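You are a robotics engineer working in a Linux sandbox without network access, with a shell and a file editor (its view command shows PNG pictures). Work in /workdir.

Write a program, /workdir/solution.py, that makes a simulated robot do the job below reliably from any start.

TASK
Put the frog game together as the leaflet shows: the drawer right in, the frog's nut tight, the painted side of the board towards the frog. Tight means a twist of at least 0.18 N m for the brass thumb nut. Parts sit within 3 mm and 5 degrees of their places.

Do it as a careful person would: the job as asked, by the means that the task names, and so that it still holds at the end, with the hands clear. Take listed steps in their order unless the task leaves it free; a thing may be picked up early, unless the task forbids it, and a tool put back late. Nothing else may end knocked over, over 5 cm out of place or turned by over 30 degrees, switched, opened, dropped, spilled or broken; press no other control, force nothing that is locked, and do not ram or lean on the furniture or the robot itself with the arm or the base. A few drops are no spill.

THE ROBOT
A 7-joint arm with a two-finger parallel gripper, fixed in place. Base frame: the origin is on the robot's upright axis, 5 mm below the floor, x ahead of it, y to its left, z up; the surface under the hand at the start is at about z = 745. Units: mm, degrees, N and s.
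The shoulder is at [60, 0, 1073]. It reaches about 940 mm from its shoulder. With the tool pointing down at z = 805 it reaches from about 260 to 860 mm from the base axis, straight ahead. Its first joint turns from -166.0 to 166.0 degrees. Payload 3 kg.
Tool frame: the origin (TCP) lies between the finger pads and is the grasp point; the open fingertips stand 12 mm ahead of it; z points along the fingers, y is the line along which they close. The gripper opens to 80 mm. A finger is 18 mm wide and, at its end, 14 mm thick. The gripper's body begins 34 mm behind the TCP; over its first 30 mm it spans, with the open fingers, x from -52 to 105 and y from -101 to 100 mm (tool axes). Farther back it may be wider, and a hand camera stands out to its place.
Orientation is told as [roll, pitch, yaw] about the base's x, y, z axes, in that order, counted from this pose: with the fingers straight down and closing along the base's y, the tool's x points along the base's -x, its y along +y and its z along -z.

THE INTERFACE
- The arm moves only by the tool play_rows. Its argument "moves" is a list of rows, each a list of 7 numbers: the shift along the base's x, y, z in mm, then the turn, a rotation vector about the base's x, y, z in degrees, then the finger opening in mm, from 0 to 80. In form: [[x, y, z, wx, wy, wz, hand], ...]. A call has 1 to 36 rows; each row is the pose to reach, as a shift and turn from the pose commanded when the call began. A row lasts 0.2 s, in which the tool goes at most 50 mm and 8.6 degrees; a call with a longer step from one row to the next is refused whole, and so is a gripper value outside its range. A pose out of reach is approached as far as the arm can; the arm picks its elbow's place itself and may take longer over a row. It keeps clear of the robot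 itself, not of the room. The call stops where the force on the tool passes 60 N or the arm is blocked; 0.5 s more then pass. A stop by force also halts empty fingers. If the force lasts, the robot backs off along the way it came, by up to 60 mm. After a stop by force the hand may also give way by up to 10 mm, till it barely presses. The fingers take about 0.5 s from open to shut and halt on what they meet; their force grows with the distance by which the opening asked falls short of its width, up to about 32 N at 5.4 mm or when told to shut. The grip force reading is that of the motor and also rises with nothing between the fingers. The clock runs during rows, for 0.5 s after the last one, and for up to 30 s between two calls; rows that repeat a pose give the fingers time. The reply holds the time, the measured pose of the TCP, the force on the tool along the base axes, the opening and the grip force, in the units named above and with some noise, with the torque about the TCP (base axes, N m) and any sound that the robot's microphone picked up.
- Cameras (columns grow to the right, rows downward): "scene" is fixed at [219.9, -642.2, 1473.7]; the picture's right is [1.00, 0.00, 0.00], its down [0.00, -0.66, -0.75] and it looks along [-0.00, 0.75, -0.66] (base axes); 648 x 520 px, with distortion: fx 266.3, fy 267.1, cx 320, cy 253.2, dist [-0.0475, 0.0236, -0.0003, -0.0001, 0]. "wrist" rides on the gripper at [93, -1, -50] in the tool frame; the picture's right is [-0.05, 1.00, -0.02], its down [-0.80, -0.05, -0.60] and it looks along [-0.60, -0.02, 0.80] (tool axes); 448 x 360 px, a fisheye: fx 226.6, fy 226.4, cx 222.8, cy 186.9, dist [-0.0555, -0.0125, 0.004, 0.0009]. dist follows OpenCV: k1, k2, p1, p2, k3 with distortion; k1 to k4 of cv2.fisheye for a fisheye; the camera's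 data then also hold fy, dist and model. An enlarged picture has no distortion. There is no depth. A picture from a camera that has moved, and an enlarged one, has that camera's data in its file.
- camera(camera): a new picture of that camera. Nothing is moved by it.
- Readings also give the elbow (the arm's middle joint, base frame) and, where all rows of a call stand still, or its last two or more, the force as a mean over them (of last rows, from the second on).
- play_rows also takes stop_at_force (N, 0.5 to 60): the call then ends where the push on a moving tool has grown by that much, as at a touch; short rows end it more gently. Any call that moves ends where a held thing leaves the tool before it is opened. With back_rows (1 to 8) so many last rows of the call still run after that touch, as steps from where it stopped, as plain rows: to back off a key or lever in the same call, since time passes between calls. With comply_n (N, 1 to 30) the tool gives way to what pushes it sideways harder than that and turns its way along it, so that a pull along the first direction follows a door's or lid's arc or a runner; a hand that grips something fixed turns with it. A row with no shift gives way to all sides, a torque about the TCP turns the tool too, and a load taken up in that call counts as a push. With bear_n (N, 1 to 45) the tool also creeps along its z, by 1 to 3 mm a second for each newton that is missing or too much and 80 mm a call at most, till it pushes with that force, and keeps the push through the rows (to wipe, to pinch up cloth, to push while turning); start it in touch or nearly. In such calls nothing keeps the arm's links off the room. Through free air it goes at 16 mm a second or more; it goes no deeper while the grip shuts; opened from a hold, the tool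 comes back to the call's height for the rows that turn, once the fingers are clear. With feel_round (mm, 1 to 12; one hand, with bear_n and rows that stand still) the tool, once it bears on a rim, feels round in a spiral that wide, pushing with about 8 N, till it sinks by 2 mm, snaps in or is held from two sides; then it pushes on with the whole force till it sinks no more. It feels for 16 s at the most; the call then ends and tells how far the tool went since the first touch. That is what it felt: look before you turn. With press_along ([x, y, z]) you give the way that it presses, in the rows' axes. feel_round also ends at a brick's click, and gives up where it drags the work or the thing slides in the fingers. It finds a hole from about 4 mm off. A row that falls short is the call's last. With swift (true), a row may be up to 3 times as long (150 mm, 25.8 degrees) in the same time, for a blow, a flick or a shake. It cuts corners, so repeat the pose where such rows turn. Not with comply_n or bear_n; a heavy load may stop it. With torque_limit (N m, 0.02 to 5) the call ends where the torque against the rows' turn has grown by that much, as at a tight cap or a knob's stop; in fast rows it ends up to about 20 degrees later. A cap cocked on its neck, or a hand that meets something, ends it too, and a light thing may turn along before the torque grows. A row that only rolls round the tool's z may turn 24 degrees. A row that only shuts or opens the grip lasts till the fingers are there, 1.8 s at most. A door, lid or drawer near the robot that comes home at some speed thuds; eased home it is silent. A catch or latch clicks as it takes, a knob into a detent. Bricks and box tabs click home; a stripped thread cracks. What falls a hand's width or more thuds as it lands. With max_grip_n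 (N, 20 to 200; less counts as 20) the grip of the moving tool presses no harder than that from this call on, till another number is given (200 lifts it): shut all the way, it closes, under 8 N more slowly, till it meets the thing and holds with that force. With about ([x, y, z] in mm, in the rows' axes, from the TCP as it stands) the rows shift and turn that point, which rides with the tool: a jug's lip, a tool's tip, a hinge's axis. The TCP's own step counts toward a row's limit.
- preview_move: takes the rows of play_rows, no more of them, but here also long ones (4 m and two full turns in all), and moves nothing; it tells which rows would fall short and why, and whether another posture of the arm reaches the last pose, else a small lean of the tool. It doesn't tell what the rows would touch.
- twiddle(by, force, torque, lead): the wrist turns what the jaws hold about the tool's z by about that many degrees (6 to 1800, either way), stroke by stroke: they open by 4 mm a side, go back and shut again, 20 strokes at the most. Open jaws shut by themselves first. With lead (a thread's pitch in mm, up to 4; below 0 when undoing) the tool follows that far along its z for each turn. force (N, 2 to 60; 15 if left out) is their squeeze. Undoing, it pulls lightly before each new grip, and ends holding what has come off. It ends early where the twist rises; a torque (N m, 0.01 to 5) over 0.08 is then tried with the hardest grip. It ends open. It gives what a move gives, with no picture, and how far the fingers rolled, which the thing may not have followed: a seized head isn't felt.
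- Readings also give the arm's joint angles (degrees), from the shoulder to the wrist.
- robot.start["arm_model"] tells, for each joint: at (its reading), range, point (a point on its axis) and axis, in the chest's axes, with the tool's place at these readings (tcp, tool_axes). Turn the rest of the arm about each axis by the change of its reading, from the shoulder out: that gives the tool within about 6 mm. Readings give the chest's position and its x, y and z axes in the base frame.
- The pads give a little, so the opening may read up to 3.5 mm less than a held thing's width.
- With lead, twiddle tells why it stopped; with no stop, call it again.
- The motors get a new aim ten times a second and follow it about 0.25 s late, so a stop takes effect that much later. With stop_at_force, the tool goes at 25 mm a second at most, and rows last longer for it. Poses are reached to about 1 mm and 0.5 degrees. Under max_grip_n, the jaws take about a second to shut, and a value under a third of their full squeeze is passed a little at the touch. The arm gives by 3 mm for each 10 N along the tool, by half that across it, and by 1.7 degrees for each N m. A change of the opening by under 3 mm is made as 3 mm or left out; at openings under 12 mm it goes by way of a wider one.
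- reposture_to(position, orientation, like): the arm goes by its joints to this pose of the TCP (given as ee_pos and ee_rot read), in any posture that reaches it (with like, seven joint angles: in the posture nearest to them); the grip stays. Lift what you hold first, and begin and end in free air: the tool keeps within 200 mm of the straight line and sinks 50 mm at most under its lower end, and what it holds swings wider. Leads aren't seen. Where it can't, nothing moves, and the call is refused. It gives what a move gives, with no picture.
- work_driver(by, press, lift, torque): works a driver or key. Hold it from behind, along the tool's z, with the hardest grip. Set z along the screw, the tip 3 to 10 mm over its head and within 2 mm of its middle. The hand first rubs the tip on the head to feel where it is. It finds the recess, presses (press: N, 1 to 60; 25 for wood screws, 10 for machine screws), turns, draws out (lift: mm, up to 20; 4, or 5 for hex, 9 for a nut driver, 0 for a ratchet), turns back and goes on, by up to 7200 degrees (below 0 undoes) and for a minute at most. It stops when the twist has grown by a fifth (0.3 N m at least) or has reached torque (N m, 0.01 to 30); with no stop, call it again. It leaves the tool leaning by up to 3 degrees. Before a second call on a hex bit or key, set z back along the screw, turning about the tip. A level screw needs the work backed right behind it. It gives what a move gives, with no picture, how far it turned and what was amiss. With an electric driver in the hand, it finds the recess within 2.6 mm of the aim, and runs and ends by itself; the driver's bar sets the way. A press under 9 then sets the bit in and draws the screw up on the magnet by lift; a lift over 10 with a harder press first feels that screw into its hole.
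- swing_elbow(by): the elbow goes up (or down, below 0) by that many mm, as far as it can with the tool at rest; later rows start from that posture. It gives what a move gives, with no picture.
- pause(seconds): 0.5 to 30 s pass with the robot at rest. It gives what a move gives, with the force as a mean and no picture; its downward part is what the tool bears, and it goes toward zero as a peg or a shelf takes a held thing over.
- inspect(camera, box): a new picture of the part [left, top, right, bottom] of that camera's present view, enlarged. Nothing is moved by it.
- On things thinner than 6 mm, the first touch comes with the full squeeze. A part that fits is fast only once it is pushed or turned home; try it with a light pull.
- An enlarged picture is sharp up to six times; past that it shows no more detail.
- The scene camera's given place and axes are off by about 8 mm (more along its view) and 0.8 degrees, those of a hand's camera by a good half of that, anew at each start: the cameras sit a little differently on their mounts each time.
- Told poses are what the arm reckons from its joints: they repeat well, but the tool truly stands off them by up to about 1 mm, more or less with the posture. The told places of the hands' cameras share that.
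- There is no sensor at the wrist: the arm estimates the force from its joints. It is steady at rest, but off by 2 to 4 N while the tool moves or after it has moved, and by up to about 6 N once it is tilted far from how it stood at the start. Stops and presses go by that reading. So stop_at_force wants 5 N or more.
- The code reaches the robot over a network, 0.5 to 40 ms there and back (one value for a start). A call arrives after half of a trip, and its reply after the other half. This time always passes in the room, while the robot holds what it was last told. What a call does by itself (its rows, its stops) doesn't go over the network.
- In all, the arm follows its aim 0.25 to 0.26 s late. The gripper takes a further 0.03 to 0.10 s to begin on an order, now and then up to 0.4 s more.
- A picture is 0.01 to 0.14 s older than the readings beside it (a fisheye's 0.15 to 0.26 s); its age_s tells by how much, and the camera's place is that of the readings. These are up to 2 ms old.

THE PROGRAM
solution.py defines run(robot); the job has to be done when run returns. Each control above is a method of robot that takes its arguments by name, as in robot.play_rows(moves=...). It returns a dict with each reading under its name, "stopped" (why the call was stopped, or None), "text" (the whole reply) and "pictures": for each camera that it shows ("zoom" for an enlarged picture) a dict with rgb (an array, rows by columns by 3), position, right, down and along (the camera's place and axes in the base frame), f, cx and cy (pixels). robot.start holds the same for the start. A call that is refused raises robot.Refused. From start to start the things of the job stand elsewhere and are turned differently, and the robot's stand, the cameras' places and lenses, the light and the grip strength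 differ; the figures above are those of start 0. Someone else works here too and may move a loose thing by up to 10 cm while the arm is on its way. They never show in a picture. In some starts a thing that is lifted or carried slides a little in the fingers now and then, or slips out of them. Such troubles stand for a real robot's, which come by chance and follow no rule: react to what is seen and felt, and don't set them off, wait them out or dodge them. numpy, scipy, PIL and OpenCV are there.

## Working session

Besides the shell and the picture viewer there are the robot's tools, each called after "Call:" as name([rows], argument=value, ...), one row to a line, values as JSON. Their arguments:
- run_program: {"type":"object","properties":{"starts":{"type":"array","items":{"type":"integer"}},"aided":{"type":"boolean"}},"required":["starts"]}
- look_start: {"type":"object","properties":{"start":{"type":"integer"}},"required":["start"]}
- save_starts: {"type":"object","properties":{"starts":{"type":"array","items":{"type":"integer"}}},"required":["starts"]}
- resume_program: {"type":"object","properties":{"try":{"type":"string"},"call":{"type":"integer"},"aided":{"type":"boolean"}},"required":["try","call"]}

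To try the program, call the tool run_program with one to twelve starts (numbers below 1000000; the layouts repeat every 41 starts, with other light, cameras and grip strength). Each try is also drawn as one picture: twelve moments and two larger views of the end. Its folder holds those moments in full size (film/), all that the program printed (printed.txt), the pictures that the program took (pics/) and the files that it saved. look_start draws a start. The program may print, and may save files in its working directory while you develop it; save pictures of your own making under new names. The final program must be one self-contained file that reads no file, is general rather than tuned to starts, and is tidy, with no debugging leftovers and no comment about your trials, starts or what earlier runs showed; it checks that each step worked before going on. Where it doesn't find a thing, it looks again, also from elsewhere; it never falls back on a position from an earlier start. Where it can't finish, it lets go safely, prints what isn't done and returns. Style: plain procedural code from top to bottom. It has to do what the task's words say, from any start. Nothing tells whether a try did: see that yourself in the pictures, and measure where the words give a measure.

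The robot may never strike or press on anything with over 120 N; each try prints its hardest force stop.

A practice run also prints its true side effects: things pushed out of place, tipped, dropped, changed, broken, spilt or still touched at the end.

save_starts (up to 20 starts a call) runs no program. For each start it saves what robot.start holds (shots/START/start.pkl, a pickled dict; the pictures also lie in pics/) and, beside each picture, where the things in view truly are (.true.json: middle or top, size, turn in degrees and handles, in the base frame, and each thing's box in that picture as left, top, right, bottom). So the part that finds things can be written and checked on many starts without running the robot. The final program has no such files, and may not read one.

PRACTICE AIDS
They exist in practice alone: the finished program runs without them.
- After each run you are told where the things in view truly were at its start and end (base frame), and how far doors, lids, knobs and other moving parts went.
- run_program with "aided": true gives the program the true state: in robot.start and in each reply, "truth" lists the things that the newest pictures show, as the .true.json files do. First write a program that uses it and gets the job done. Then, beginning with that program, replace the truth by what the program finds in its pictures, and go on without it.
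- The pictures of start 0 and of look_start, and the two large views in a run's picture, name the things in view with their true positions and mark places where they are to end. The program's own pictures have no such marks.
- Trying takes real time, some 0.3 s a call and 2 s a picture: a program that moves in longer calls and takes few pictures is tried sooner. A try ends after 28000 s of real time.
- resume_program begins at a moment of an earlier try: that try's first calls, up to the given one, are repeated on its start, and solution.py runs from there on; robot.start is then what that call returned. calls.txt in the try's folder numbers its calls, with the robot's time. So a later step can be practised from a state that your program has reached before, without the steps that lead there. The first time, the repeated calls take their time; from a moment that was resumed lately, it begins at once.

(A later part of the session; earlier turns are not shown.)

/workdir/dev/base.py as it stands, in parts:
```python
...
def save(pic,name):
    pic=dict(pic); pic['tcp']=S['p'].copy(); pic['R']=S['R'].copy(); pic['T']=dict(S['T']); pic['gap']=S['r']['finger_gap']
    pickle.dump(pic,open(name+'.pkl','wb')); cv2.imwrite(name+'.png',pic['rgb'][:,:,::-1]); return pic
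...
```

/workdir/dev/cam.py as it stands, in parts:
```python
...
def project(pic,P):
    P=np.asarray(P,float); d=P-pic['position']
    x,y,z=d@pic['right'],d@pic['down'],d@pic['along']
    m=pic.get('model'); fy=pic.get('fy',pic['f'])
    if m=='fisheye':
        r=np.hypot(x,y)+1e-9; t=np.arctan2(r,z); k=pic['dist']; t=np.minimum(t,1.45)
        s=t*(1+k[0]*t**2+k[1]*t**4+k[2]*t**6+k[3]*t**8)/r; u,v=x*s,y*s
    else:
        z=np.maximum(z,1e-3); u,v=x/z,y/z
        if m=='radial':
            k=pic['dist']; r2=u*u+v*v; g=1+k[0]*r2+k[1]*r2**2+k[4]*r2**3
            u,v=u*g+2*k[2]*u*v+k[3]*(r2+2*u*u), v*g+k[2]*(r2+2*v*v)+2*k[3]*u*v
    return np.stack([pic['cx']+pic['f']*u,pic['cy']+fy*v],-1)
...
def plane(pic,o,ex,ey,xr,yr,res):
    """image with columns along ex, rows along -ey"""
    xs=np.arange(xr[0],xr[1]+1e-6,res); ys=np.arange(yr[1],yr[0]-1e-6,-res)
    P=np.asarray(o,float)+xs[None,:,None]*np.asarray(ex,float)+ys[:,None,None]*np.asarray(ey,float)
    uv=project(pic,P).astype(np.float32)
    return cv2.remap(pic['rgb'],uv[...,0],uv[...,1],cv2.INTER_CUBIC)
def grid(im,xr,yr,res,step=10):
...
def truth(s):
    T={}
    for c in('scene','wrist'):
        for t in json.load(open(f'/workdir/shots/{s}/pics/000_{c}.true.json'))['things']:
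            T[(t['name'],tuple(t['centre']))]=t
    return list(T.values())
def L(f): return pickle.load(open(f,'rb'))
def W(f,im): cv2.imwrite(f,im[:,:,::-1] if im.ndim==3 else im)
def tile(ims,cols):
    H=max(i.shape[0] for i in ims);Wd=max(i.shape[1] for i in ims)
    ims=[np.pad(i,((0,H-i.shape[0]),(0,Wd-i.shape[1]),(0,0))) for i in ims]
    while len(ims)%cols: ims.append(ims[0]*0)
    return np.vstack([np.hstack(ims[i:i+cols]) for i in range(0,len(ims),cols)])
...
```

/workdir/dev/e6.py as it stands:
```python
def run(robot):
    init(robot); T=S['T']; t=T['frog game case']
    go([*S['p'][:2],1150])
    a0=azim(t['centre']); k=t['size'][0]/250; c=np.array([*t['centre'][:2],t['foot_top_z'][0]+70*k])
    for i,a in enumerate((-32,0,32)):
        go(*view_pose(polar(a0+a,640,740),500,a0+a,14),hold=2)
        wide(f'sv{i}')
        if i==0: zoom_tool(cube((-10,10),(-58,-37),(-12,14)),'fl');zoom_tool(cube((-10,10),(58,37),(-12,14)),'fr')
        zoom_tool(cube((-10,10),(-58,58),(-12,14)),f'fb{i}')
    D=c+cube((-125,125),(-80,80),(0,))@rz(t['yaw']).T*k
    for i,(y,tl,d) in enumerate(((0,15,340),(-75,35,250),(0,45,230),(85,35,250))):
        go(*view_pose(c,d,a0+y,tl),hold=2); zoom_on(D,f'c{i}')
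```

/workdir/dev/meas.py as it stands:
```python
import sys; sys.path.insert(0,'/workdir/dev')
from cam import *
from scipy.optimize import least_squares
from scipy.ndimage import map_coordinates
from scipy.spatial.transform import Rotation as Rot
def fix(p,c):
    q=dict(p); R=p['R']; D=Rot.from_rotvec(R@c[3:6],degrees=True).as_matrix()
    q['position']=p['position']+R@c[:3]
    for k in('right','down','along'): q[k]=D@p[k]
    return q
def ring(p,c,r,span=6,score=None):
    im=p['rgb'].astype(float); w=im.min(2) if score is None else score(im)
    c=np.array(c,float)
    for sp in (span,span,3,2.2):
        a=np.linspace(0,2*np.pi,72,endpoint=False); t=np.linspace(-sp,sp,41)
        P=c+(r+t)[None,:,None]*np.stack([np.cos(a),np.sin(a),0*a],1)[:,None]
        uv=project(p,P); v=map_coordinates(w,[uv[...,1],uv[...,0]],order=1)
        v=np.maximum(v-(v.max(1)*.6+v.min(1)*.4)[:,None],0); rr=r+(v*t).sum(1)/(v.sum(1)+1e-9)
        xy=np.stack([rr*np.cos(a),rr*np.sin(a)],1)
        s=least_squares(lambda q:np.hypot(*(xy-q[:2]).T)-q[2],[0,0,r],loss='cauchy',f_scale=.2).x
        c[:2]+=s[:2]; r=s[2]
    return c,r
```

Call:
run_program(starts=[1,10,19,34,32], aided=true)

```text
start 1: the program ran to its end; ended at 22 s after 20 calls; force stops 0; side effects: none; picture: runs/011_start1/film.png
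truly, at the start (base frame, mm): frog game case middle [606.0, 215.0, 810.0], turned -39.0 degrees; scoring drawer middle [369.0, 476.0, 771.0], turned -147.0 degrees; green frog middle [650.0, -142.0, 778.0], turned -111.0 degrees; paddle wheel middle [714.0, 508.0, 761.0], turned -116.0 degrees; painted back board middle [867.0, -2.0, 817.0], turned 142.0 degrees; brass hoop middle [755.0, -29.0, 788.0], turned 102.0 degrees; brass hoop middle [774.0, -122.0, 788.0], turned 102.0 degrees; brass thumb nut middle [746.0, -188.0, 755.0], turned 3.0 degrees
truly, at the end (base frame, mm): frog game case middle [606.0, 215.0, 810.0], turned -39.0 degrees; scoring drawer middle [369.0, 476.0, 771.0], turned -147.0 degrees; green frog middle [650.0, -142.0, 778.0], turned -111.0 degrees; paddle wheel middle [714.0, 508.0, 761.0], turned -116.0 degrees; painted back board middle [867.0, -2.0, 817.0], turned 142.0 degrees; brass hoop middle [755.0, -29.0, 788.0], turned 102.0 degrees; brass hoop middle [774.0, -122.0, 788.0], turned 102.0 degrees; brass thumb nut middle [746.0, -188.0, 755.0], turned 3.0 degrees; leaflet middle [920.0, 314.0, 876.0], turned -56.0 degrees; drilled block middle [764.0, -75.0, 757.0], turned -78.0 degrees; grooved block middle [867.0, -2.0, 761.0], turned -38.0 degrees

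start 10: the program ran to its end; ended at 21 s after 20 calls; force stops 0; side effects: none; picture: runs/011_start10/film.png
truly, at the start (base frame, mm): frog game case middle [478.0, 503.0, 811.0], turned 26.0 degrees; scoring drawer middle [196.0, 688.0, 772.0], turned -160.0 degrees; green frog middle [509.0, 278.0, 779.0], turned -116.0 degrees; paddle wheel middle [307.0, 560.0, 762.0], turned -131.0 degrees; painted back board middle [736.0, 378.0, 817.0], turned -81.0 degrees; brass hoop middle [612.0, 370.0, 789.0], turned 130.0 degrees; brass hoop middle [673.0, 298.0, 789.0], turned 130.0 degrees; brass thumb nut middle [687.0, 126.0, 756.0], turned 66.0 degrees; drilled block middle [643.0, 334.0, 758.0], turned -50.0 degrees
truly, at the end (base frame, mm): frog game case middle [478.0, 503.0, 811.0], turned 26.0 degrees; scoring drawer middle [196.0, 688.0, 772.0], turned -160.0 degrees; green frog middle [509.0, 278.0, 779.0], turned -116.0 degrees; paddle wheel middle [307.0, 560.0, 762.0], turned -131.0 degrees; painted back board middle [736.0, 378.0, 817.0], turned -81.0 degrees; brass hoop middle [612.0, 370.0, 789.0], turned 130.0 degrees; brass hoop middle [673.0, 298.0, 789.0], turned 130.0 degrees; drilled block middle [643.0, 334.0, 758.0], turned -50.0 degrees; leaflet middle [633.0, 721.0, 873.0], turned -46.0 degrees; grooved block middle [736.0, 378.0, 762.0], turned -81.0 degrees

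start 19: the program ran to its end; ended at 20 s after 20 calls; force stops 0; side effects: none; picture: runs/011_start19/film.png
truly, at the start (base frame, mm): frog game case middle [387.0, 347.0, 806.0], turned -122.0 degrees; scoring drawer middle [80.0, 620.0, 770.0], turned -130.0 degrees; green frog middle [493.0, 166.0, 777.0], turned 144.0 degrees; paddle wheel middle [359.0, 632.0, 760.0], turned 29.0 degrees; painted back board middle [695.0, 402.0, 813.0], turned 5.0 degrees; brass hoop middle [584.0, 295.0, 786.0], turned 174.0 degrees; brass hoop middle [672.0, 286.0, 786.0], turned 174.0 degrees; brass thumb nut middle [620.0, 46.0, 755.0], turned 90.0 degrees
truly, at the end (base frame, mm): frog game case middle [387.0, 347.0, 806.0], turned -122.0 degrees; scoring drawer middle [80.0, 620.0, 770.0], turned -130.0 degrees; green frog middle [493.0, 166.0, 777.0], turned 144.0 degrees; paddle wheel middle [359.0, 632.0, 760.0], turned 29.0 degrees; painted back board middle [695.0, 402.0, 813.0], turned 5.0 degrees; brass hoop middle [584.0, 295.0, 786.0], turned 174.0 degrees; brass hoop middle [672.0, 286.0, 786.0], turned 174.0 degrees; drilled block middle [628.0, 290.0, 757.0], turned -6.0 degrees; grooved block middle [683.0, 401.0, 761.0], turned 5.0 degrees; leaflet middle [512.0, 714.0, 881.0], turned -30.0 degrees

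start 34: the program ran to its end; ended at 20 s after 20 calls; force stops 0; side effects: none; picture: runs/011_start34/film.png
truly, at the start (base frame, mm): frog game case middle [525.0, 230.0, 791.0], turned 49.0 degrees; scoring drawer middle [240.0, 423.0, 754.0], turned -62.0 degrees; green frog middle [558.0, 27.0, 761.0], turned 92.0 degrees; paddle wheel middle [492.0, 393.0, 745.0], turned -75.0 degrees; painted back board middle [800.0, 7.0, 797.0], turned -90.0 degrees; brass hoop middle [658.0, 44.0, 770.0], turned 116.0 degrees; brass hoop middle [697.0, -35.0, 770.0], turned 116.0 degrees; brass thumb nut middle [646.0, -73.0, 739.0], turned -121.0 degrees
truly, at the end (base frame, mm): frog game case middle [525.0, 230.0, 791.0], turned 49.0 degrees; scoring drawer middle [240.0, 423.0, 754.0], turned -62.0 degrees; green frog middle [558.0, 27.0, 761.0], turned 92.0 degrees; paddle wheel middle [492.0, 393.0, 745.0], turned -75.0 degrees; painted back board middle [800.0, 7.0, 797.0], turned -90.0 degrees; brass hoop middle [658.0, 44.0, 770.0], turned 116.0 degrees; brass hoop middle [697.0, -35.0, 770.0], turned 116.0 degrees; brass thumb nut middle [646.0, -73.0, 739.0], turned -121.0 degrees; drilled block middle [678.0, 4.0, 741.0], turned -64.0 degrees; leaflet middle [681.0, 450.0, 857.0], turned -50.0 degrees; grooved block middle [800.0, 7.0, 745.0], turned -90.0 degrees

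start 32: the program ran to its end; ended at 20 s after 20 calls; force stops 0; side effects: none; picture: runs/011_start32/film.png
truly, at the start (base frame, mm): frog game case middle [561.0, 488.0, 801.0], turned 155.0 degrees; scoring drawer middle [275.0, 646.0, 765.0], turned 17.0 degrees; green frog middle [549.0, 290.0, 772.0], turned 146.0 degrees; paddle wheel middle [460.0, 758.0, 756.0], turned -109.0 degrees; painted back board middle [761.0, 326.0, 808.0], turned 143.0 degrees; brass hoop middle [661.0, 300.0, 781.0], turned 127.0 degrees; brass hoop middle [714.0, 230.0, 781.0], turned 127.0 degrees; brass thumb nut middle [583.0, 173.0, 750.0], turned -131.0 degrees
truly, at the end (base frame, mm): frog game case middle [561.0, 488.0, 801.0], turned 155.0 degrees; scoring drawer middle [275.0, 646.0, 765.0], turned 17.0 degrees; green frog middle [549.0, 290.0, 772.0], turned 146.0 degrees; paddle wheel middle [460.0, 758.0, 756.0], turned -109.0 degrees; painted back board middle [761.0, 326.0, 808.0], turned 143.0 degrees; brass hoop middle [661.0, 300.0, 781.0], turned 127.0 degrees; brass hoop middle [714.0, 230.0, 781.0], turned 127.0 degrees; brass thumb nut middle [583.0, 173.0, 750.0], turned -131.0 degrees; leaflet middle [792.0, 623.0, 872.0], turned -47.0 degrees; grooved block middle [761.0, 326.0, 756.0], turned -37.0 degrees; drilled block middle [688.0, 265.0, 752.0], turned -53.0 degrees
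```

```bash
cd /workdir; cat > /tmp/t.py <<'E'
import sys; sys.path.insert(0,'/workdir/dev')
from meas import *
ims=[]
for s in (1,34):
  for n in ('fl','fr','fb1'):
    p=L(f'runs/011_start{s}/{n}.pkl'); im=p['rgb'].copy(); print(n,p['f'],p['cx'],p['cy'],p['box'],im.shape)
    for sg in(-1,1):
        for x in (8.75,-8.75):
            Q=np.array([[x,sg*40,-6],[x,sg*40,12],[x,sg*49.5,12],[x,sg*49.5,-6]])@p['R'].T+p['tcp']
            for q in project(p,Q): cv2.circle(im,tuple(q.round().astype(int).tolist()),2,(255,0,0) if x>0 else (0,255,0),-1)
    ims.append(im)
W('/tmp/a.png',tile(ims,3))
E
python3 /tmp/t.py
```

```text
fl 817.3 775.9 -270.0 (array([ 72.26363844, 242.62988237]), array([133.26112447, 307.9990044 ])) (448, 448, 3)
fr 891.7 -202.2 -340.8 (array([260.10590862, 253.71525377]), array([319.21019946, 316.69111952])) (448, 448, 3)
fb1 271.7 260.1 56.4 (array([ 72.26363844, 242.62988237]), array([319.21019946, 312.12758252])) (448, 448, 3)
fl 802.2 726.4 -279.1 (array([ 84.12482182, 253.83660756]), array([149.46627996, 322.69894305])) (448, 448, 3)
fr 845.1 -279.9 -183.5 (array([291.65713362, 228.45514954]), array([361.43198775, 304.29126303])) (448, 448, 3)
fb1 251.1 222.3 87.1 (array([ 84.12482182, 228.45514954]), array([361.43198775, 319.52776577])) (448, 448, 3)
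```

View /tmp/a.png

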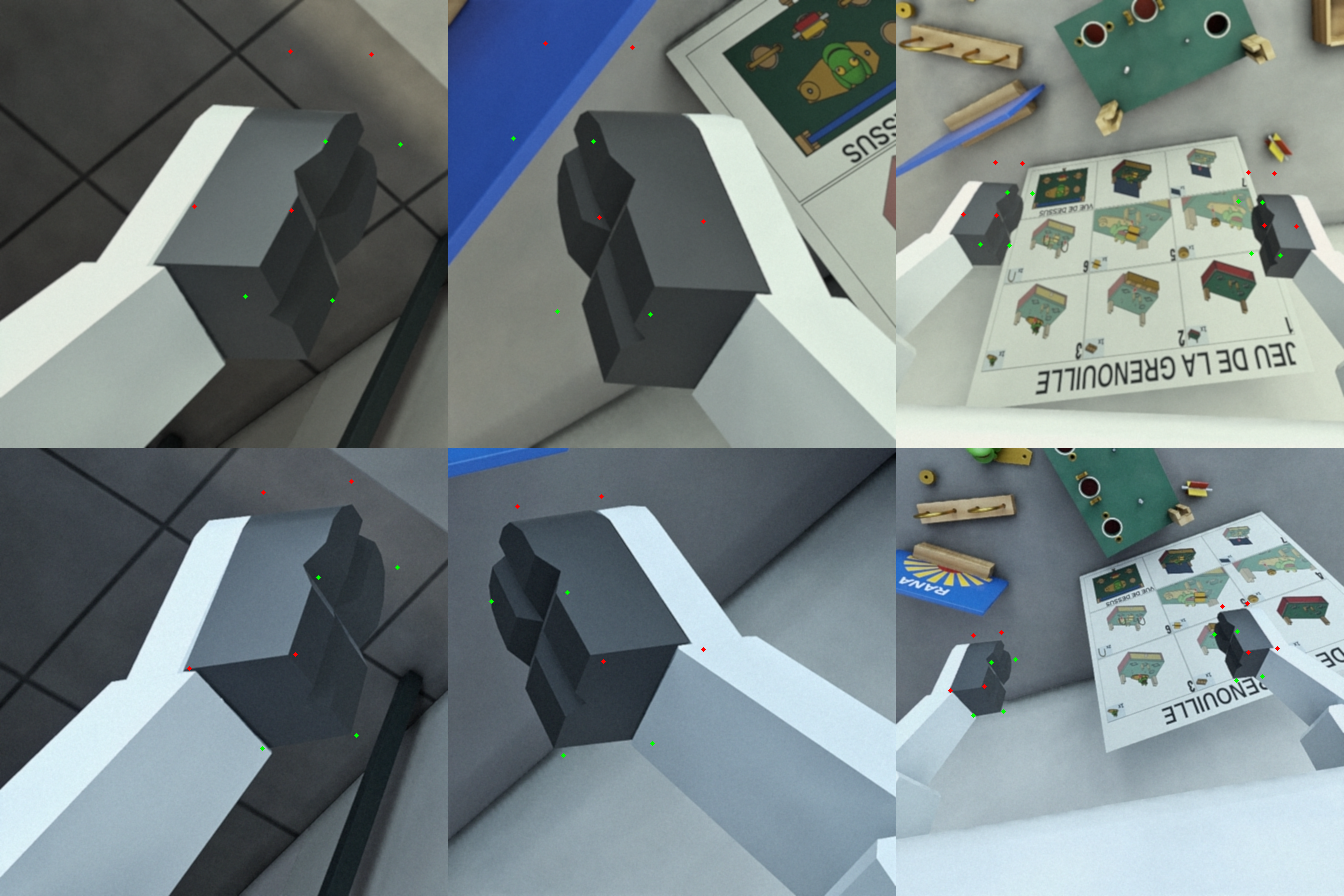

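```bash
cd /workdir; mkdir -p src; cat > src/10_geom.py <<'E'
"""Put the frog game together: drawer, frog, thumb nut, paddle wheel, hoops, back board.

Poses are 4 x 4 matrices in the base frame (mm). The parts' shapes are given for a
case 250 mm wide; W["k"] is the measured scale of the game at hand.
"""
import cv2
import numpy as np
from scipy import ndimage
from scipy.optimize import least_squares
from scipy.spatial.transform import Rotation

W = {}  # what is known of the robot and the table, filled in as the job goes on
X, Y, Z = np.eye(3)


# ---------------------------------------------------------------- geometry

def shift(x=0.0, y=0.0, z=0.0):
    pose = np.eye(4)
    pose[:3, 3] = x, y, z
    return pose


def turn(x=0.0, y=0.0, z=0.0):
    """The pose of a rotation vector, in degrees."""
    pose = np.eye(4)
    pose[:3, :3] = cv2.Rodrigues(np.radians([x, y, z], dtype=float))[0]
    return pose


def upright(x, y, z, yaw):
    return shift(x, y, z) @ turn(z=yaw)


def nudged(pose, six):
    """The pose after a shift and a turn in its own axes."""
    return pose @ shift(*six[:3]) @ turn(*six[3:6])


def inverse(pose):
    return np.linalg.inv(pose)


def place(pose, points):
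    return np.asarray(points, float) @ pose[:3, :3].T + pose[:3, 3]


def rotvec(pose):
    return Rotation.from_matrix(pose[:3, :3]).as_rotvec(degrees=True)


def heading(v):
    return np.degrees(np.arctan2(v[1], v[0]))


def yaw_of(pose):
    return heading(pose[:3, 0])


def tilt_of(pose):
    return np.degrees(np.arccos(np.clip(pose[2, 2], -1, 1)))


def wrap(angle, low=-180.0):
    return (angle - low) % 360 + low


def unit(v):
    return v / (np.linalg.norm(v, axis=-1, keepdims=True) + 1e-12)


def corners(xs, ys, zs):
    return np.array([[x, y, z] for x in xs for y in ys for z in zs], float)


E
cat > src/30_edges.py <<'E'
# ---------------------------------------------------------------- edges in pictures

# An outline is an array with a row for each sample: point, tangent, the direction in
# which the colour falls off, and the mix of red, green and blue that shows the edge.
WHITE = np.array([0.5, 0.0, 0.5])
GREEN = np.array([-1.0, 1.0, 0.0])
YELLOW = np.array([0.5, 0.5, -1.0])
BRASS = np.array([1.0, 0.0, -1.0])
BLUE = np.array([-0.7, -0.3, 1.0])


def line(a, b, outward, colour, n=10):
    a, b = np.array(a, float), np.array(b, float)
    points = a + np.linspace(0, 1, n)[:, None] * (b - a)
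    return np.hstack([points, np.tile([*unit(b - a), *outward, *colour], (n, 1))])


def circle(centre, radius, colour, n=24):
    """A level circle that has the colour inside it."""
    a = np.linspace(0, 2 * np.pi, n, endpoint=False)
    out = np.stack([np.cos(a), np.sin(a), 0 * a], 1)
    return np.hstack([centre + radius * out, np.cross(Z, out), out, np.tile(colour, (n, 1))])


def posed(outline, pose, k=1.0):
    turned = pose[:3, :3].T
    return np.hstack([place(pose, outline[:, :3] * k), outline[:, 3:6] @ turned,
                      outline[:, 6:9] @ turned, outline[:, 9:]])


def project(pic, points, eye=None):
    eye = pic["eye"] if eye is None else eye
    d = (np.asarray(points, float) - eye[:3, 3]) @ eye[:3, :3]
    if pic.get("model") == "fisheye":
        r = np.hypot(d[..., 0], d[..., 1]) + 1e-9
        t = np.minimum(np.arctan2(r, d[..., 2]), 1.5)
        gain = t * np.polyval([*pic["dist"][3::-1], 1], t * t) / r
    else:
        gain = 1 / np.maximum(d[..., 2], 1e-3)
    return np.stack([pic["cx"] + pic["f"] * d[..., 0] * gain,
                     pic["cy"] + pic.get("fy", pic["f"]) * d[..., 1] * gain], -1)


def on_level(pic, pixels, z):
    """Where pixels of an enlarged picture meet the level z."""
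    flat = (np.asarray(pixels, float) - [pic["cx"], pic["cy"]]) / pic["f"]
    rays = np.concatenate([flat, np.ones_like(flat[..., :1])], -1) @ pic["eye"][:3, :3].T
    return pic["eye"][:3, 3] + rays * (z - pic["eye"][2, 3]) / rays[..., 2:]


def sample(image, pixels):
    pixels = np.clip(pixels, -9, 9999).astype(np.float32)
    return cv2.remap(image, pixels[..., 0], pixels[..., 1], cv2.INTER_LINEAR)


def find_edges(pic, outline, reach):
    """Seek each sample's edge within reach (mm): its pixel, its normal, whether it was found
    and whether it was in view."""
    at = project(pic, outline[:, :3])
    along = unit(project(pic, outline[:, :3] + 0.1 * outline[:, 3:6]) - at)
    normal = np.stack([-along[:, 1], along[:, 0]], 1)
    outward = project(pic, outline[:, :3] + 0.1 * outline[:, 6:9]) - at
    normal *= np.sign(np.sum(normal * outward, 1))[:, None]
    depth = np.median(place(inverse(pic["eye"]), outline[:, :3])[:, 2])
    span = np.clip(reach * pic["f"] / max(depth, 30), 2, 60) + 2
    steps = np.arange(-span, span, 0.5)
    pixels = at[:, None] + steps[:, None] * normal[:, None]
    profile = np.einsum("nsc,nc->ns", sample(pic["image"], pixels), outline[:, 9:12])
    fall = -2 * ndimage.gaussian_filter1d(profile, 1.6, axis=1, order=1, mode="nearest")
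    clear = sample(pic["clear"], pixels) > 0.99
    fall *= ndimage.minimum_filter1d(clear, 9, axis=1)
    best = np.argmax(fall * (1 - 0.4 * (steps / span) ** 2), 1)
    inner = np.clip(best, 3, len(steps) - 4)
    rows = np.arange(len(at))
    before, peak, after = (fall[rows, inner + i] for i in (-1, 0, 1))
    offset = steps[inner] + 0.25 * np.clip((after - before) / (2 * peak - before - after + 1e-9), -1, 1)
    found = (best == inner) & (peak > 2.5)
    return at + offset[:, None] * normal, normal, found, clear[:, len(steps) // 2]


def edge_misses(pic, outline, edges, eye=None):
    """How many pixels each found edge lies off the outline."""
    pixels, normal, found = edges[:3]
    return np.sum((project(pic, outline[found, :3], eye) - pixels[found]) * normal[found], 1)


def softened(miss, scale):
    """Residuals whose squares follow the Cauchy loss."""
    return np.sign(miss) * np.sqrt(np.log1p((miss / scale) ** 2))


E
cat > dev/cal.py <<'E'
import sys; sys.path.insert(0,'/workdir/dev')
import cam, pickle
exec(open('/workdir/src/10_geom.py').read()); exec(open('/workdir/src/30_edges.py').read())
np.set_printoptions(precision=2,suppress=True,linewidth=170)
def load(f):
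    p=cam.L(f); e=np.eye(4); e[:3,:3]=Rotation.from_matrix(np.array([p['right'],p['down'],p['along']]).T).as_matrix(); e[:3,3]=p['position']
    p['told']=e; p['eye']=e; p['image']=p['rgb'].astype(np.float32); p['clear']=np.ones(p['rgb'].shape[:2],np.float32)
    t=np.eye(4); t[:3,:3]=p['R']; t[:3,3]=p['tcp']; p['tool']=t
    return p
HOLES=np.array([[-80,-45,0],[80,-45,0],[-80,20,0],[0,-45,0.]])
RINGS=np.vstack([circle(h,r,c) for h in HOLES for r,c in ((17.9,WHITE),(15.8,-WHITE))])
def seam(sg,g=(8.75,49.5,-6)):
    x,y,z=g
    return np.vstack([line((x,sg*y,z+1),(x,sg*y,z+13),-sg*Y,WHITE,12),line((x-1.5,sg*y,z),(-x+1.5,sg*y,z),-sg*Y,WHITE,12)])
def seam_edges(pic,sg):
    o=posed(seam(sg),pic['tool']); im=np.log(pic['image']@WHITE+8).astype(np.float32)
    a=project(pic,o[:,:3]-.8*o[:,6:9]); b=project(pic,o[:,:3]+.8*o[:,6:9])
    g=corners(np.arange(-150,151,3),np.arange(-150,151,3),[0])[:,:2]
    sc=np.minimum(sample(im,a+g[:,None])-sample(im,b+g[:,None]),1)*(sample(pic['clear'],b+g[:,None])>.99)
    d=g[np.argmax(sc.mean(1))]
    q=dict(pic,cx=pic['cx']+d[0],cy=pic['cy']+d[1])
    return find_edges(q,o,1.0)
def draw(pic,o,e=None):
    im=pic['rgb'].copy()
    for i,q in enumerate(project(pic,o[:,:3])):
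        if np.abs(q).max()<5000: cv2.circle(im,tuple((q*8).round().astype(int).tolist()),8,(255,0,255),-1,cv2.LINE_AA,3)
    return im
if __name__=='__main__':
    data=[]
    for s in (1,10,19,34,32):
        F=[load(f'runs/011_start{s}/{n}.pkl') for n in('fl','fr')]; C=[load(f'runs/011_start{s}/c{i}.pkl') for i in range(4)]
        t=C[0]['T']['frog game case']; k=t['size'][0]/250
        tr=np.array([*t['centre'][:2],t['foot_top_z'][0]+70*k,t['yaw'],k*250])
        FE=[seam_edges(p,sg) for p,sg in zip(F,(-1,1))]
        def res(x,CE,g=(8.75,49.5,-6),F=F,C=C,FE=FE,sc=.5):
            r=[x[:3]/4,x[3:6]/.4,x[11:].reshape(-1,6)[:,:3].ravel()/.3,x[11:].reshape(-1,6)[:,3:].ravel()/.04]
            for p,sg,e in zip(F,(-1,1),FE): r.append(.5*softened(edge_misses(p,posed(seam(sg,g),p['tool']),e,nudged(p['told'],x[:6])),1.))
            o=posed(RINGS,upright(*x[6:10]),x[10]/250)
            for i,(p,e) in enumerate(zip(C,CE)): r.append(softened(edge_misses(p,o,e,nudged(p['told'],x[:6]+x[11+6*i:17+6*i])),sc))
            return np.concatenate(r)
        x=np.r_[np.zeros(6),tr,np.zeros(24)]
        x=least_squares(res,x,args=([],)).x; x[6:11]=tr
        for reach in (5,2,1,1):
            for i,p in enumerate(C): p['eye']=nudged(p['told'],x[:6]+x[11+6*i:17+6*i])
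            CE=[find_edges(p,posed(RINGS,upright(*x[6:10]),x[10]/250),reach) for p in C]
            r=least_squares(res,x,args=(CE,),kwargs=dict(sc=reach/2)); x=r.x
        print(s,x[:6],'err',x[6:11]-tr,'sd',np.sqrt(np.diag(np.linalg.inv(r.jac.T@r.jac)))[:11],'nuis',np.abs(x[11:].reshape(-1,6)).max(0),[int(e[2].sum()) for e in FE+CE],r.cost.round())
        data.append((res,x,CE,tr))
    def allres(y):
        o=[]
        for i,(res,x,CE,tr) in enumerate(data):
            x=y[4+35*i:39+35*i]; o+=[res(x,CE,y[:3]),(x[6:11]-tr-[0,0,y[3],0,0])/[.6,.6,.6,.3,.3]]
        return np.concatenate(o)
    r=least_squares(allres,np.r_[8.75,49.5,-6,0,*[d[1] for d in data]],max_nfev=15); y=r.x
    print(y[:4],np.sqrt(np.diag(np.linalg.inv(r.jac.T@r.jac)))[:4])
    for i,d in enumerate(data): x=y[4+35*i:39+35*i]; print(x[:6],x[6:11]-d[3],np.abs(x[11:].reshape(-1,6)).max(0))
    np.save('dev/cal1.npy',y[4:39])
E
time python3 dev/cal.py
```

```text
1 [-1.38  0.13  6.57  0.46 -0.15 -0.  ] err [-0.51  0.54  0.87 -0.4  -0.  ] sd [0.27 0.11 0.07 0.05 0.09 0.11 0.2  0.19 0.39 0.14 0.4 ] nuis [0.3  0.28 0.12 0.03 0.03 0.02] [24, 24, 192, 181, 185, 184] 168.0
10 [ 6.94 -2.17 12.95 -0.22  0.48 -0.04] err [-1.16 -0.94 -0.58  0.38  0.21] sd [0.37 0.11 0.1  0.05 0.11 0.17 0.19 0.2  0.39 0.2  0.4 ] nuis [0.19 0.3  0.18 0.03 0.03 0.05] [9, 24, 189, 187, 179, 190] 102.0
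19 [-4.05  0.33 -0.28  0.25  0.28  0.45] err [ 1.3  -0.27 -0.08 -0.66  0.64] sd [0.22 0.11 0.07 0.05 0.08 0.1  0.2  0.2  0.4  0.12 0.36] nuis [0.29 0.17 0.14 0.02 0.01 0.04] [24, 24, 188, 192, 176, 192] 55.0
34 [ 1.02  0.39 -1.04 -0.06  0.14  0.46] err [ 0.81 -0.76 -0.11  0.33 -0.19] sd [0.23 0.11 0.07 0.06 0.08 0.1  0.2  0.2  0.4  0.12 0.36] nuis [0.27 0.22 0.14 0.02 0.03 0.04] [24, 24, 189, 192, 175, 189] 104.0
32 [ 0.46  1.56  2.34  0.08 -0.28  0.17] err [ 0.22  0.41 -0.25  0.22  0.87] sd [0.21 0.12 0.07 0.06 0.08 0.09 0.2  0.2  0.44 0.11 0.38] nuis [0.11 0.1  0.11 0.01 0.01 0.01] [24, 24, 192, 178, 192, 184] 227.0
[ 9.83 48.78 -5.75 -0.58] [1.12 0.71 0.7  0.5 ]
[-1.61 -0.25  7.33  0.47 -0.1  -0.09] [-0.44  0.51 -0.01 -0.3  -0.01] [0.34 0.18 0.11 0.02 0.04 0.02]
[ 7.11 -2.58 13.66 -0.25  0.43  0.05] [-1.03 -0.88 -1.06  0.27 -0.02] [0.27 0.35 0.09 0.03 0.02 0.05]
[-4.32 -0.17  0.53  0.22  0.37  0.33] [ 1.1  -0.27 -0.5  -0.52  0.18] [0.2  0.24 0.13 0.02 0.02 0.04]
[ 0.98 -0.06 -0.35 -0.06  0.13  0.49] [ 0.76 -0.7  -0.9   0.29 -0.18] [0.34 0.1  0.12 0.01 0.03 0.04]
[ 0.5   0.98  3.1   0.   -0.3   0.2 ] [ 0.16  0.31 -0.4   0.19  0.25] [0.15 0.13 0.14 0.   0.01 0.01]
real	0m11.293s
user	0m17.381s
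sys	0m0.196s
```

```bash
cd /workdir; cat > dev/m1.py <<'E'
import sys; sys.path.insert(0,'/workdir/dev')
from cal import *
x=np.load('dev/cal1.npy'); k=x[10]/250; CASE=upright(*x[6:10])
def P(n,run='009_start1'):
    p=load(f'runs/{run}/{n}.pkl'); e=p['eye']=nudged(p['told'],x[:6]); p.update(position=e[:3,3],right=e[:3,0],down=e[:3,1],along=e[:3,2]); return p
def G(n,T,o,a,b,xr,yr,res,st=10,run='009_start1'): return cam.grid(cam.plane(P(n,run),place(T,np.array(o)*k),T[:3,:3]@a*k,T[:3,:3]@b*k,xr,yr,res),xr,yr,res,st)
E
cat > /tmp/t.py <<'E'
import sys; sys.path.insert(0,'/workdir/dev')
from m1 import *
import collections
A=collections.defaultdict(list)
for s in range(41):
    T=cam.truth(s); c=[t for t in T if t['name']=='frog game case'][0]; kk=c['size'][0]/250
    for t in T: A[t['name']].append(np.r_[t['size'],np.array(t['foot_top_z'])-c['foot_top_z'][0]]/kk)
for n,v in A.items(): print(n,np.mean(v,0),np.std(v,0))
ims=[G('open_l',CASE,(0,-80,0),X,Z,(-135,-75),(-78,5),.17),G('open_r',CASE,(0,-80,0),X,Z,(75,135),(-78,5),.17),
G('fork_s',CASE,(25,0,0),Y,Z,(-63,-27),(-5,45),.1,5),G('post_s',CASE,(-100,0,0),Y,Z,(48,88),(-3,55),.12,5),
G('post_t',CASE,(0,0,49),X,Y,(-130,-94),(50,88),.1,5),G('stud_f',CASE,(0,20,0),X,Z,(45,80),(-5,30),.1,5),G('stud_f',CASE,(0,20,0),X,Z,(-50,-15),(-5,30),.1,5),G('fork_f',CASE,(0,-54,0),X,Z,(-30,30),(-5,45),.17,5)]
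cam.W('/tmp/a.png',cam.tile(ims,4))
E
python3 /tmp/t.py
```

```text
frog game case [250.   159.98 118.93   0.   119.05] [0.   0.32 0.27 0.   0.43]
scoring drawer [223.99 162.95  44.48   0.02  44.48] [0.39 0.32 0.3  0.15 0.41]
green frog [114.94  59.25  58.57   0.02  58.52] [0.26 0.27 0.3  0.15 0.42]
paddle wheel [61.98 25.89 25.89  0.   25.92] [0.3  0.32 0.32 0.   0.45]
painted back board [215.92   8.03 119.95   6.   125.92] [0.31 0.32 0.28 0.42 0.47]
brass hoop [53.98  5.96 64.81  6.   70.71] [0.3  0.27 0.28 0.42 0.43]
brass thumb nut [25.07 25.07 14.05  0.   13.97] [0.3  0.3  0.29 0.   0.39]
drilled block [169.83  36.05  18.06   0.    17.99] [0.36 0.26 0.31 0.   0.37]
grooved block [139.93  59.95  25.87   0.    26.23] [0.38 0.31 0.28 0.   0.3 ]
leaflet [453.68 208.22 286.36   0.   285.85] [21.86  9.87 13.64  0.   14.15]
```

View /tmp/a.png

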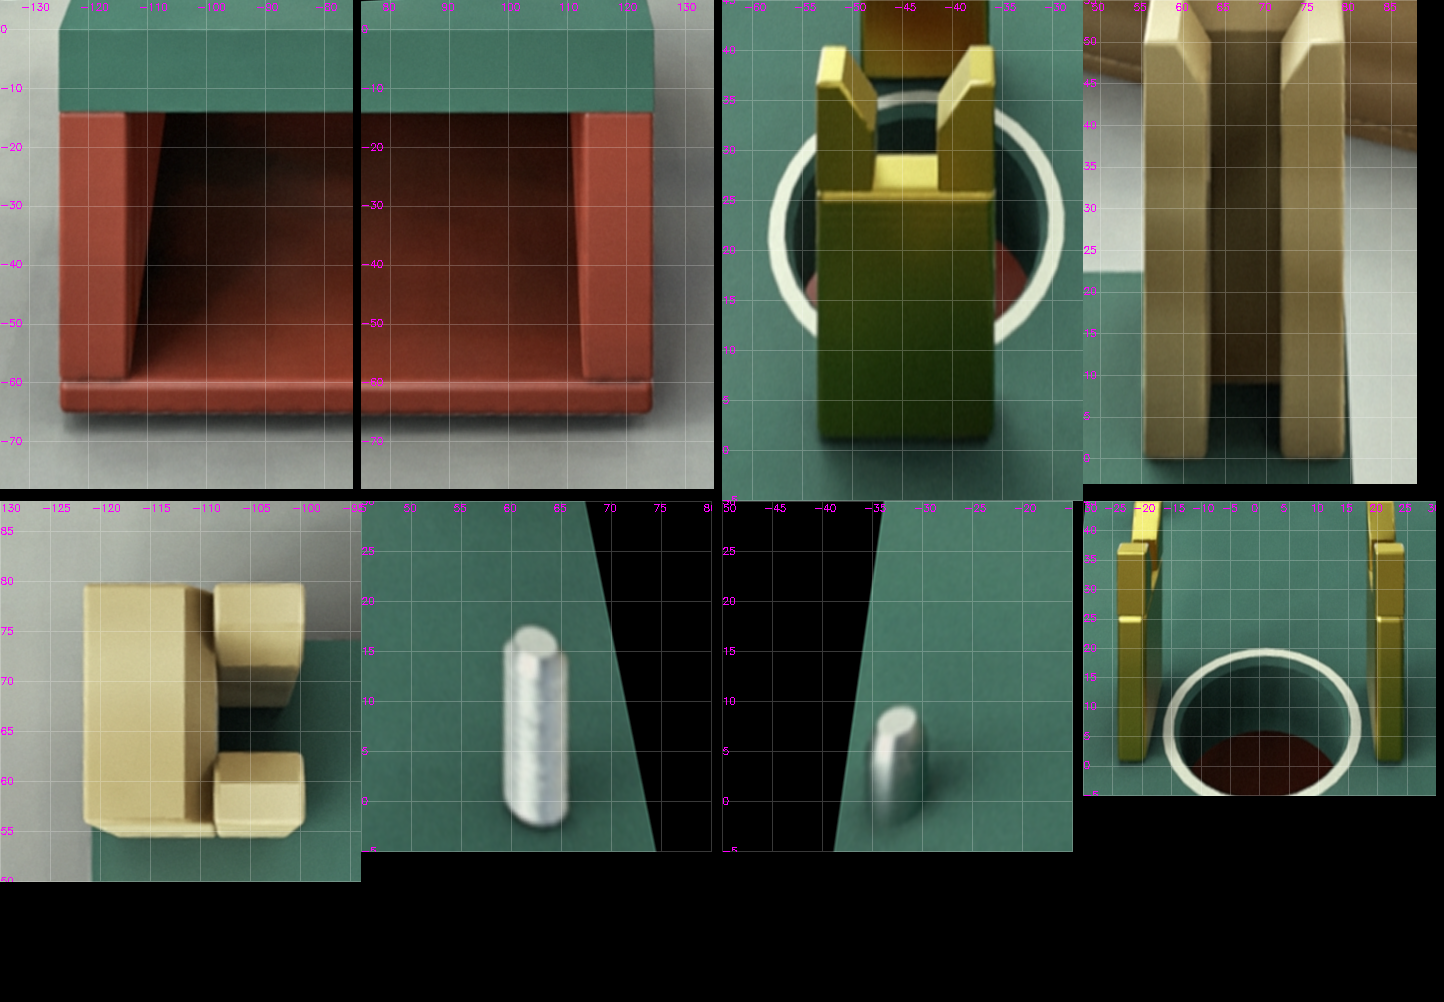

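```bash
cd /workdir; cat > /tmp/t.py <<'E'
import sys; sys.path.insert(0,'/workdir/dev')
from m1 import *
z=x[8]-69*k; print(z)
D=upright(368.6,476.5,z,-147); F=upright(649.6,-141.5,z,-111); Wh=upright(713.6,508.5,z,-116); H=upright(754.6,-28.5,z,102); B=upright(866.6,-1.5,z,142)
a=cam.tile([G('d0',D,(0,0,44),X,Y,(-120,120),(-90,90),.3),G('d1',D,(0,-62.5,0),X,Z,(-120,120),(-20,70),.3)],2)
a[310:601,801:]=G('d2',D,(0,81.5,0),X,Z,(-120,120),(-17,70),.3)
b=cam.tile([G('f1',F,(0,0,4),X,Y,(-66,66),(-45,45),.25),G('f0',F,(0,0,0),X,Z,(-66,66),(-15,75),.25),G('f2',F,(-15,0,0),Y,Z,(-66,66),(-15,75),.25),
 G('d3',D,(111,0,0),Y,Z,(-90,90),(-20,70),.34),G('h0',H,(0,0,0),X,Z,(-66,66),(-5,85),.25),G('b0',B,(0,4,0),X,Z,(-120,120),(-15,140),.455)],3)
cam.W('/tmp/a.png',np.vstack([a[:,:1590],b[:,:1590]]))
E
python3 /tmp/t.py
```

```text
748.0429714705173
```

View /tmp/a.png

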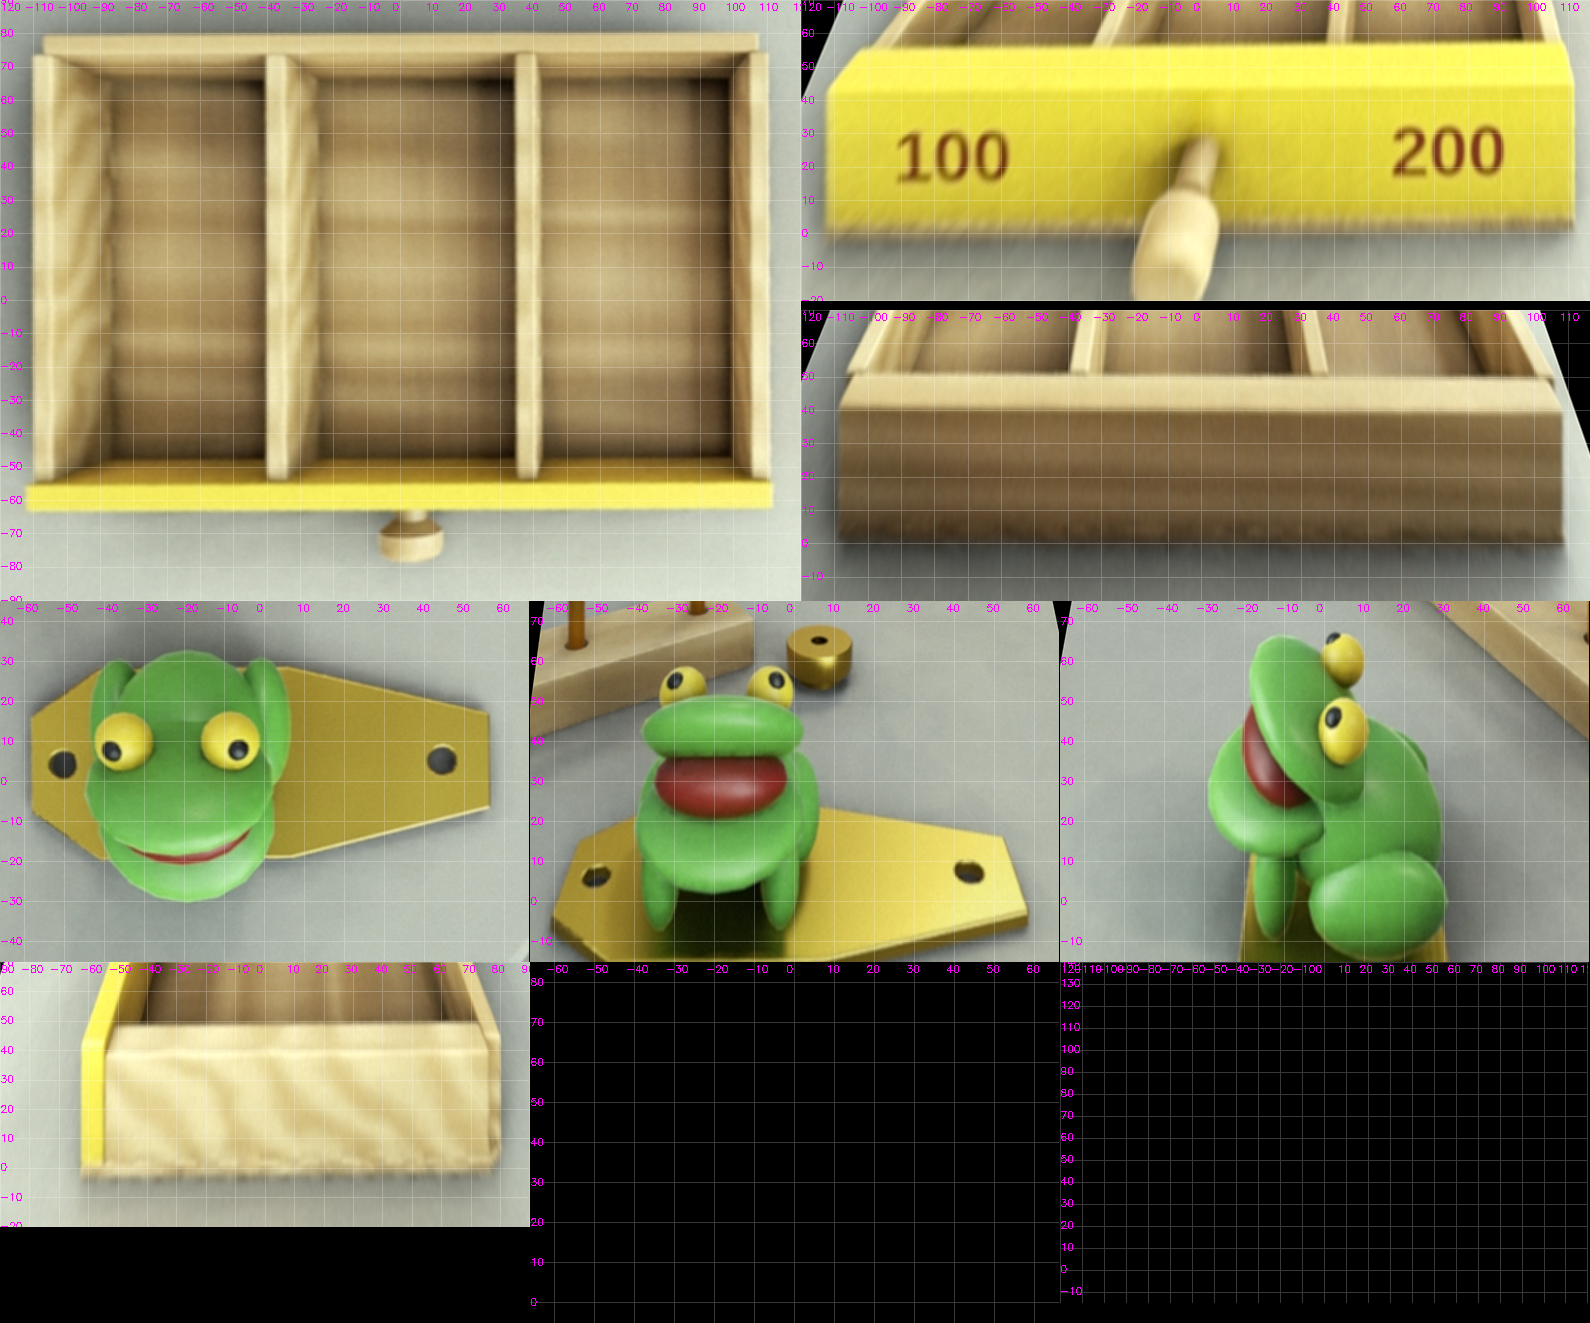

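```bash
cd /workdir; cat > /tmp/t.py <<'E'
import sys; sys.path.insert(0,'/workdir/dev')
from m1 import *
z=x[8]-69*k
Wh=upright(713.6,508.5,z,-116); H=upright(754.6,-28.5,z,102); B=upright(866.6,-1.5,z,142); N=upright(745.6,-187.5,z,-40)
for n in ('h0','b0','n0','n1','f3'): print(n,P(n)['eye'][:3,2:].T.ravel())
r6='006_start1'
b=cam.tile([G('w2',Wh,(0,0,13),X,Y,(-40,40),(-25,25),.16),G('w1',Wh,(0,0,0),X,Z,(-40,40),(-10,40),.16),G('w0',Wh,(17,0,0),Y,Z,(-40,40),(-10,40),.16),
G('hoops',H,(0,0,0),X,Z,(-50,50),(-5,80),.2,run=r6),G('board',B,(0,4,0),X,Z,(-120,120),(-15,140),.48,20,run=r6),G('nut',N,(0,0,14),X,Y,(-20,20),(-17,17),.08,5,run=r6)],3)
cam.W('/tmp/a.png',b)
E
python3 /tmp/t.py
```

```text
h0 [ -0.28  -0.64  -0.71 713.34  21.89 956.27]
b0 [ -0.28  -0.64  -0.71 712.84  21.08 956.38]
n0 [ -0.28  -0.64  -0.71 713.44  21.79 956.37]
n1 [ -0.28  -0.64  -0.71 713.34  21.89 956.27]
f3 [ -0.28  -0.64  -0.71 712.84  22.68 955.78]
```

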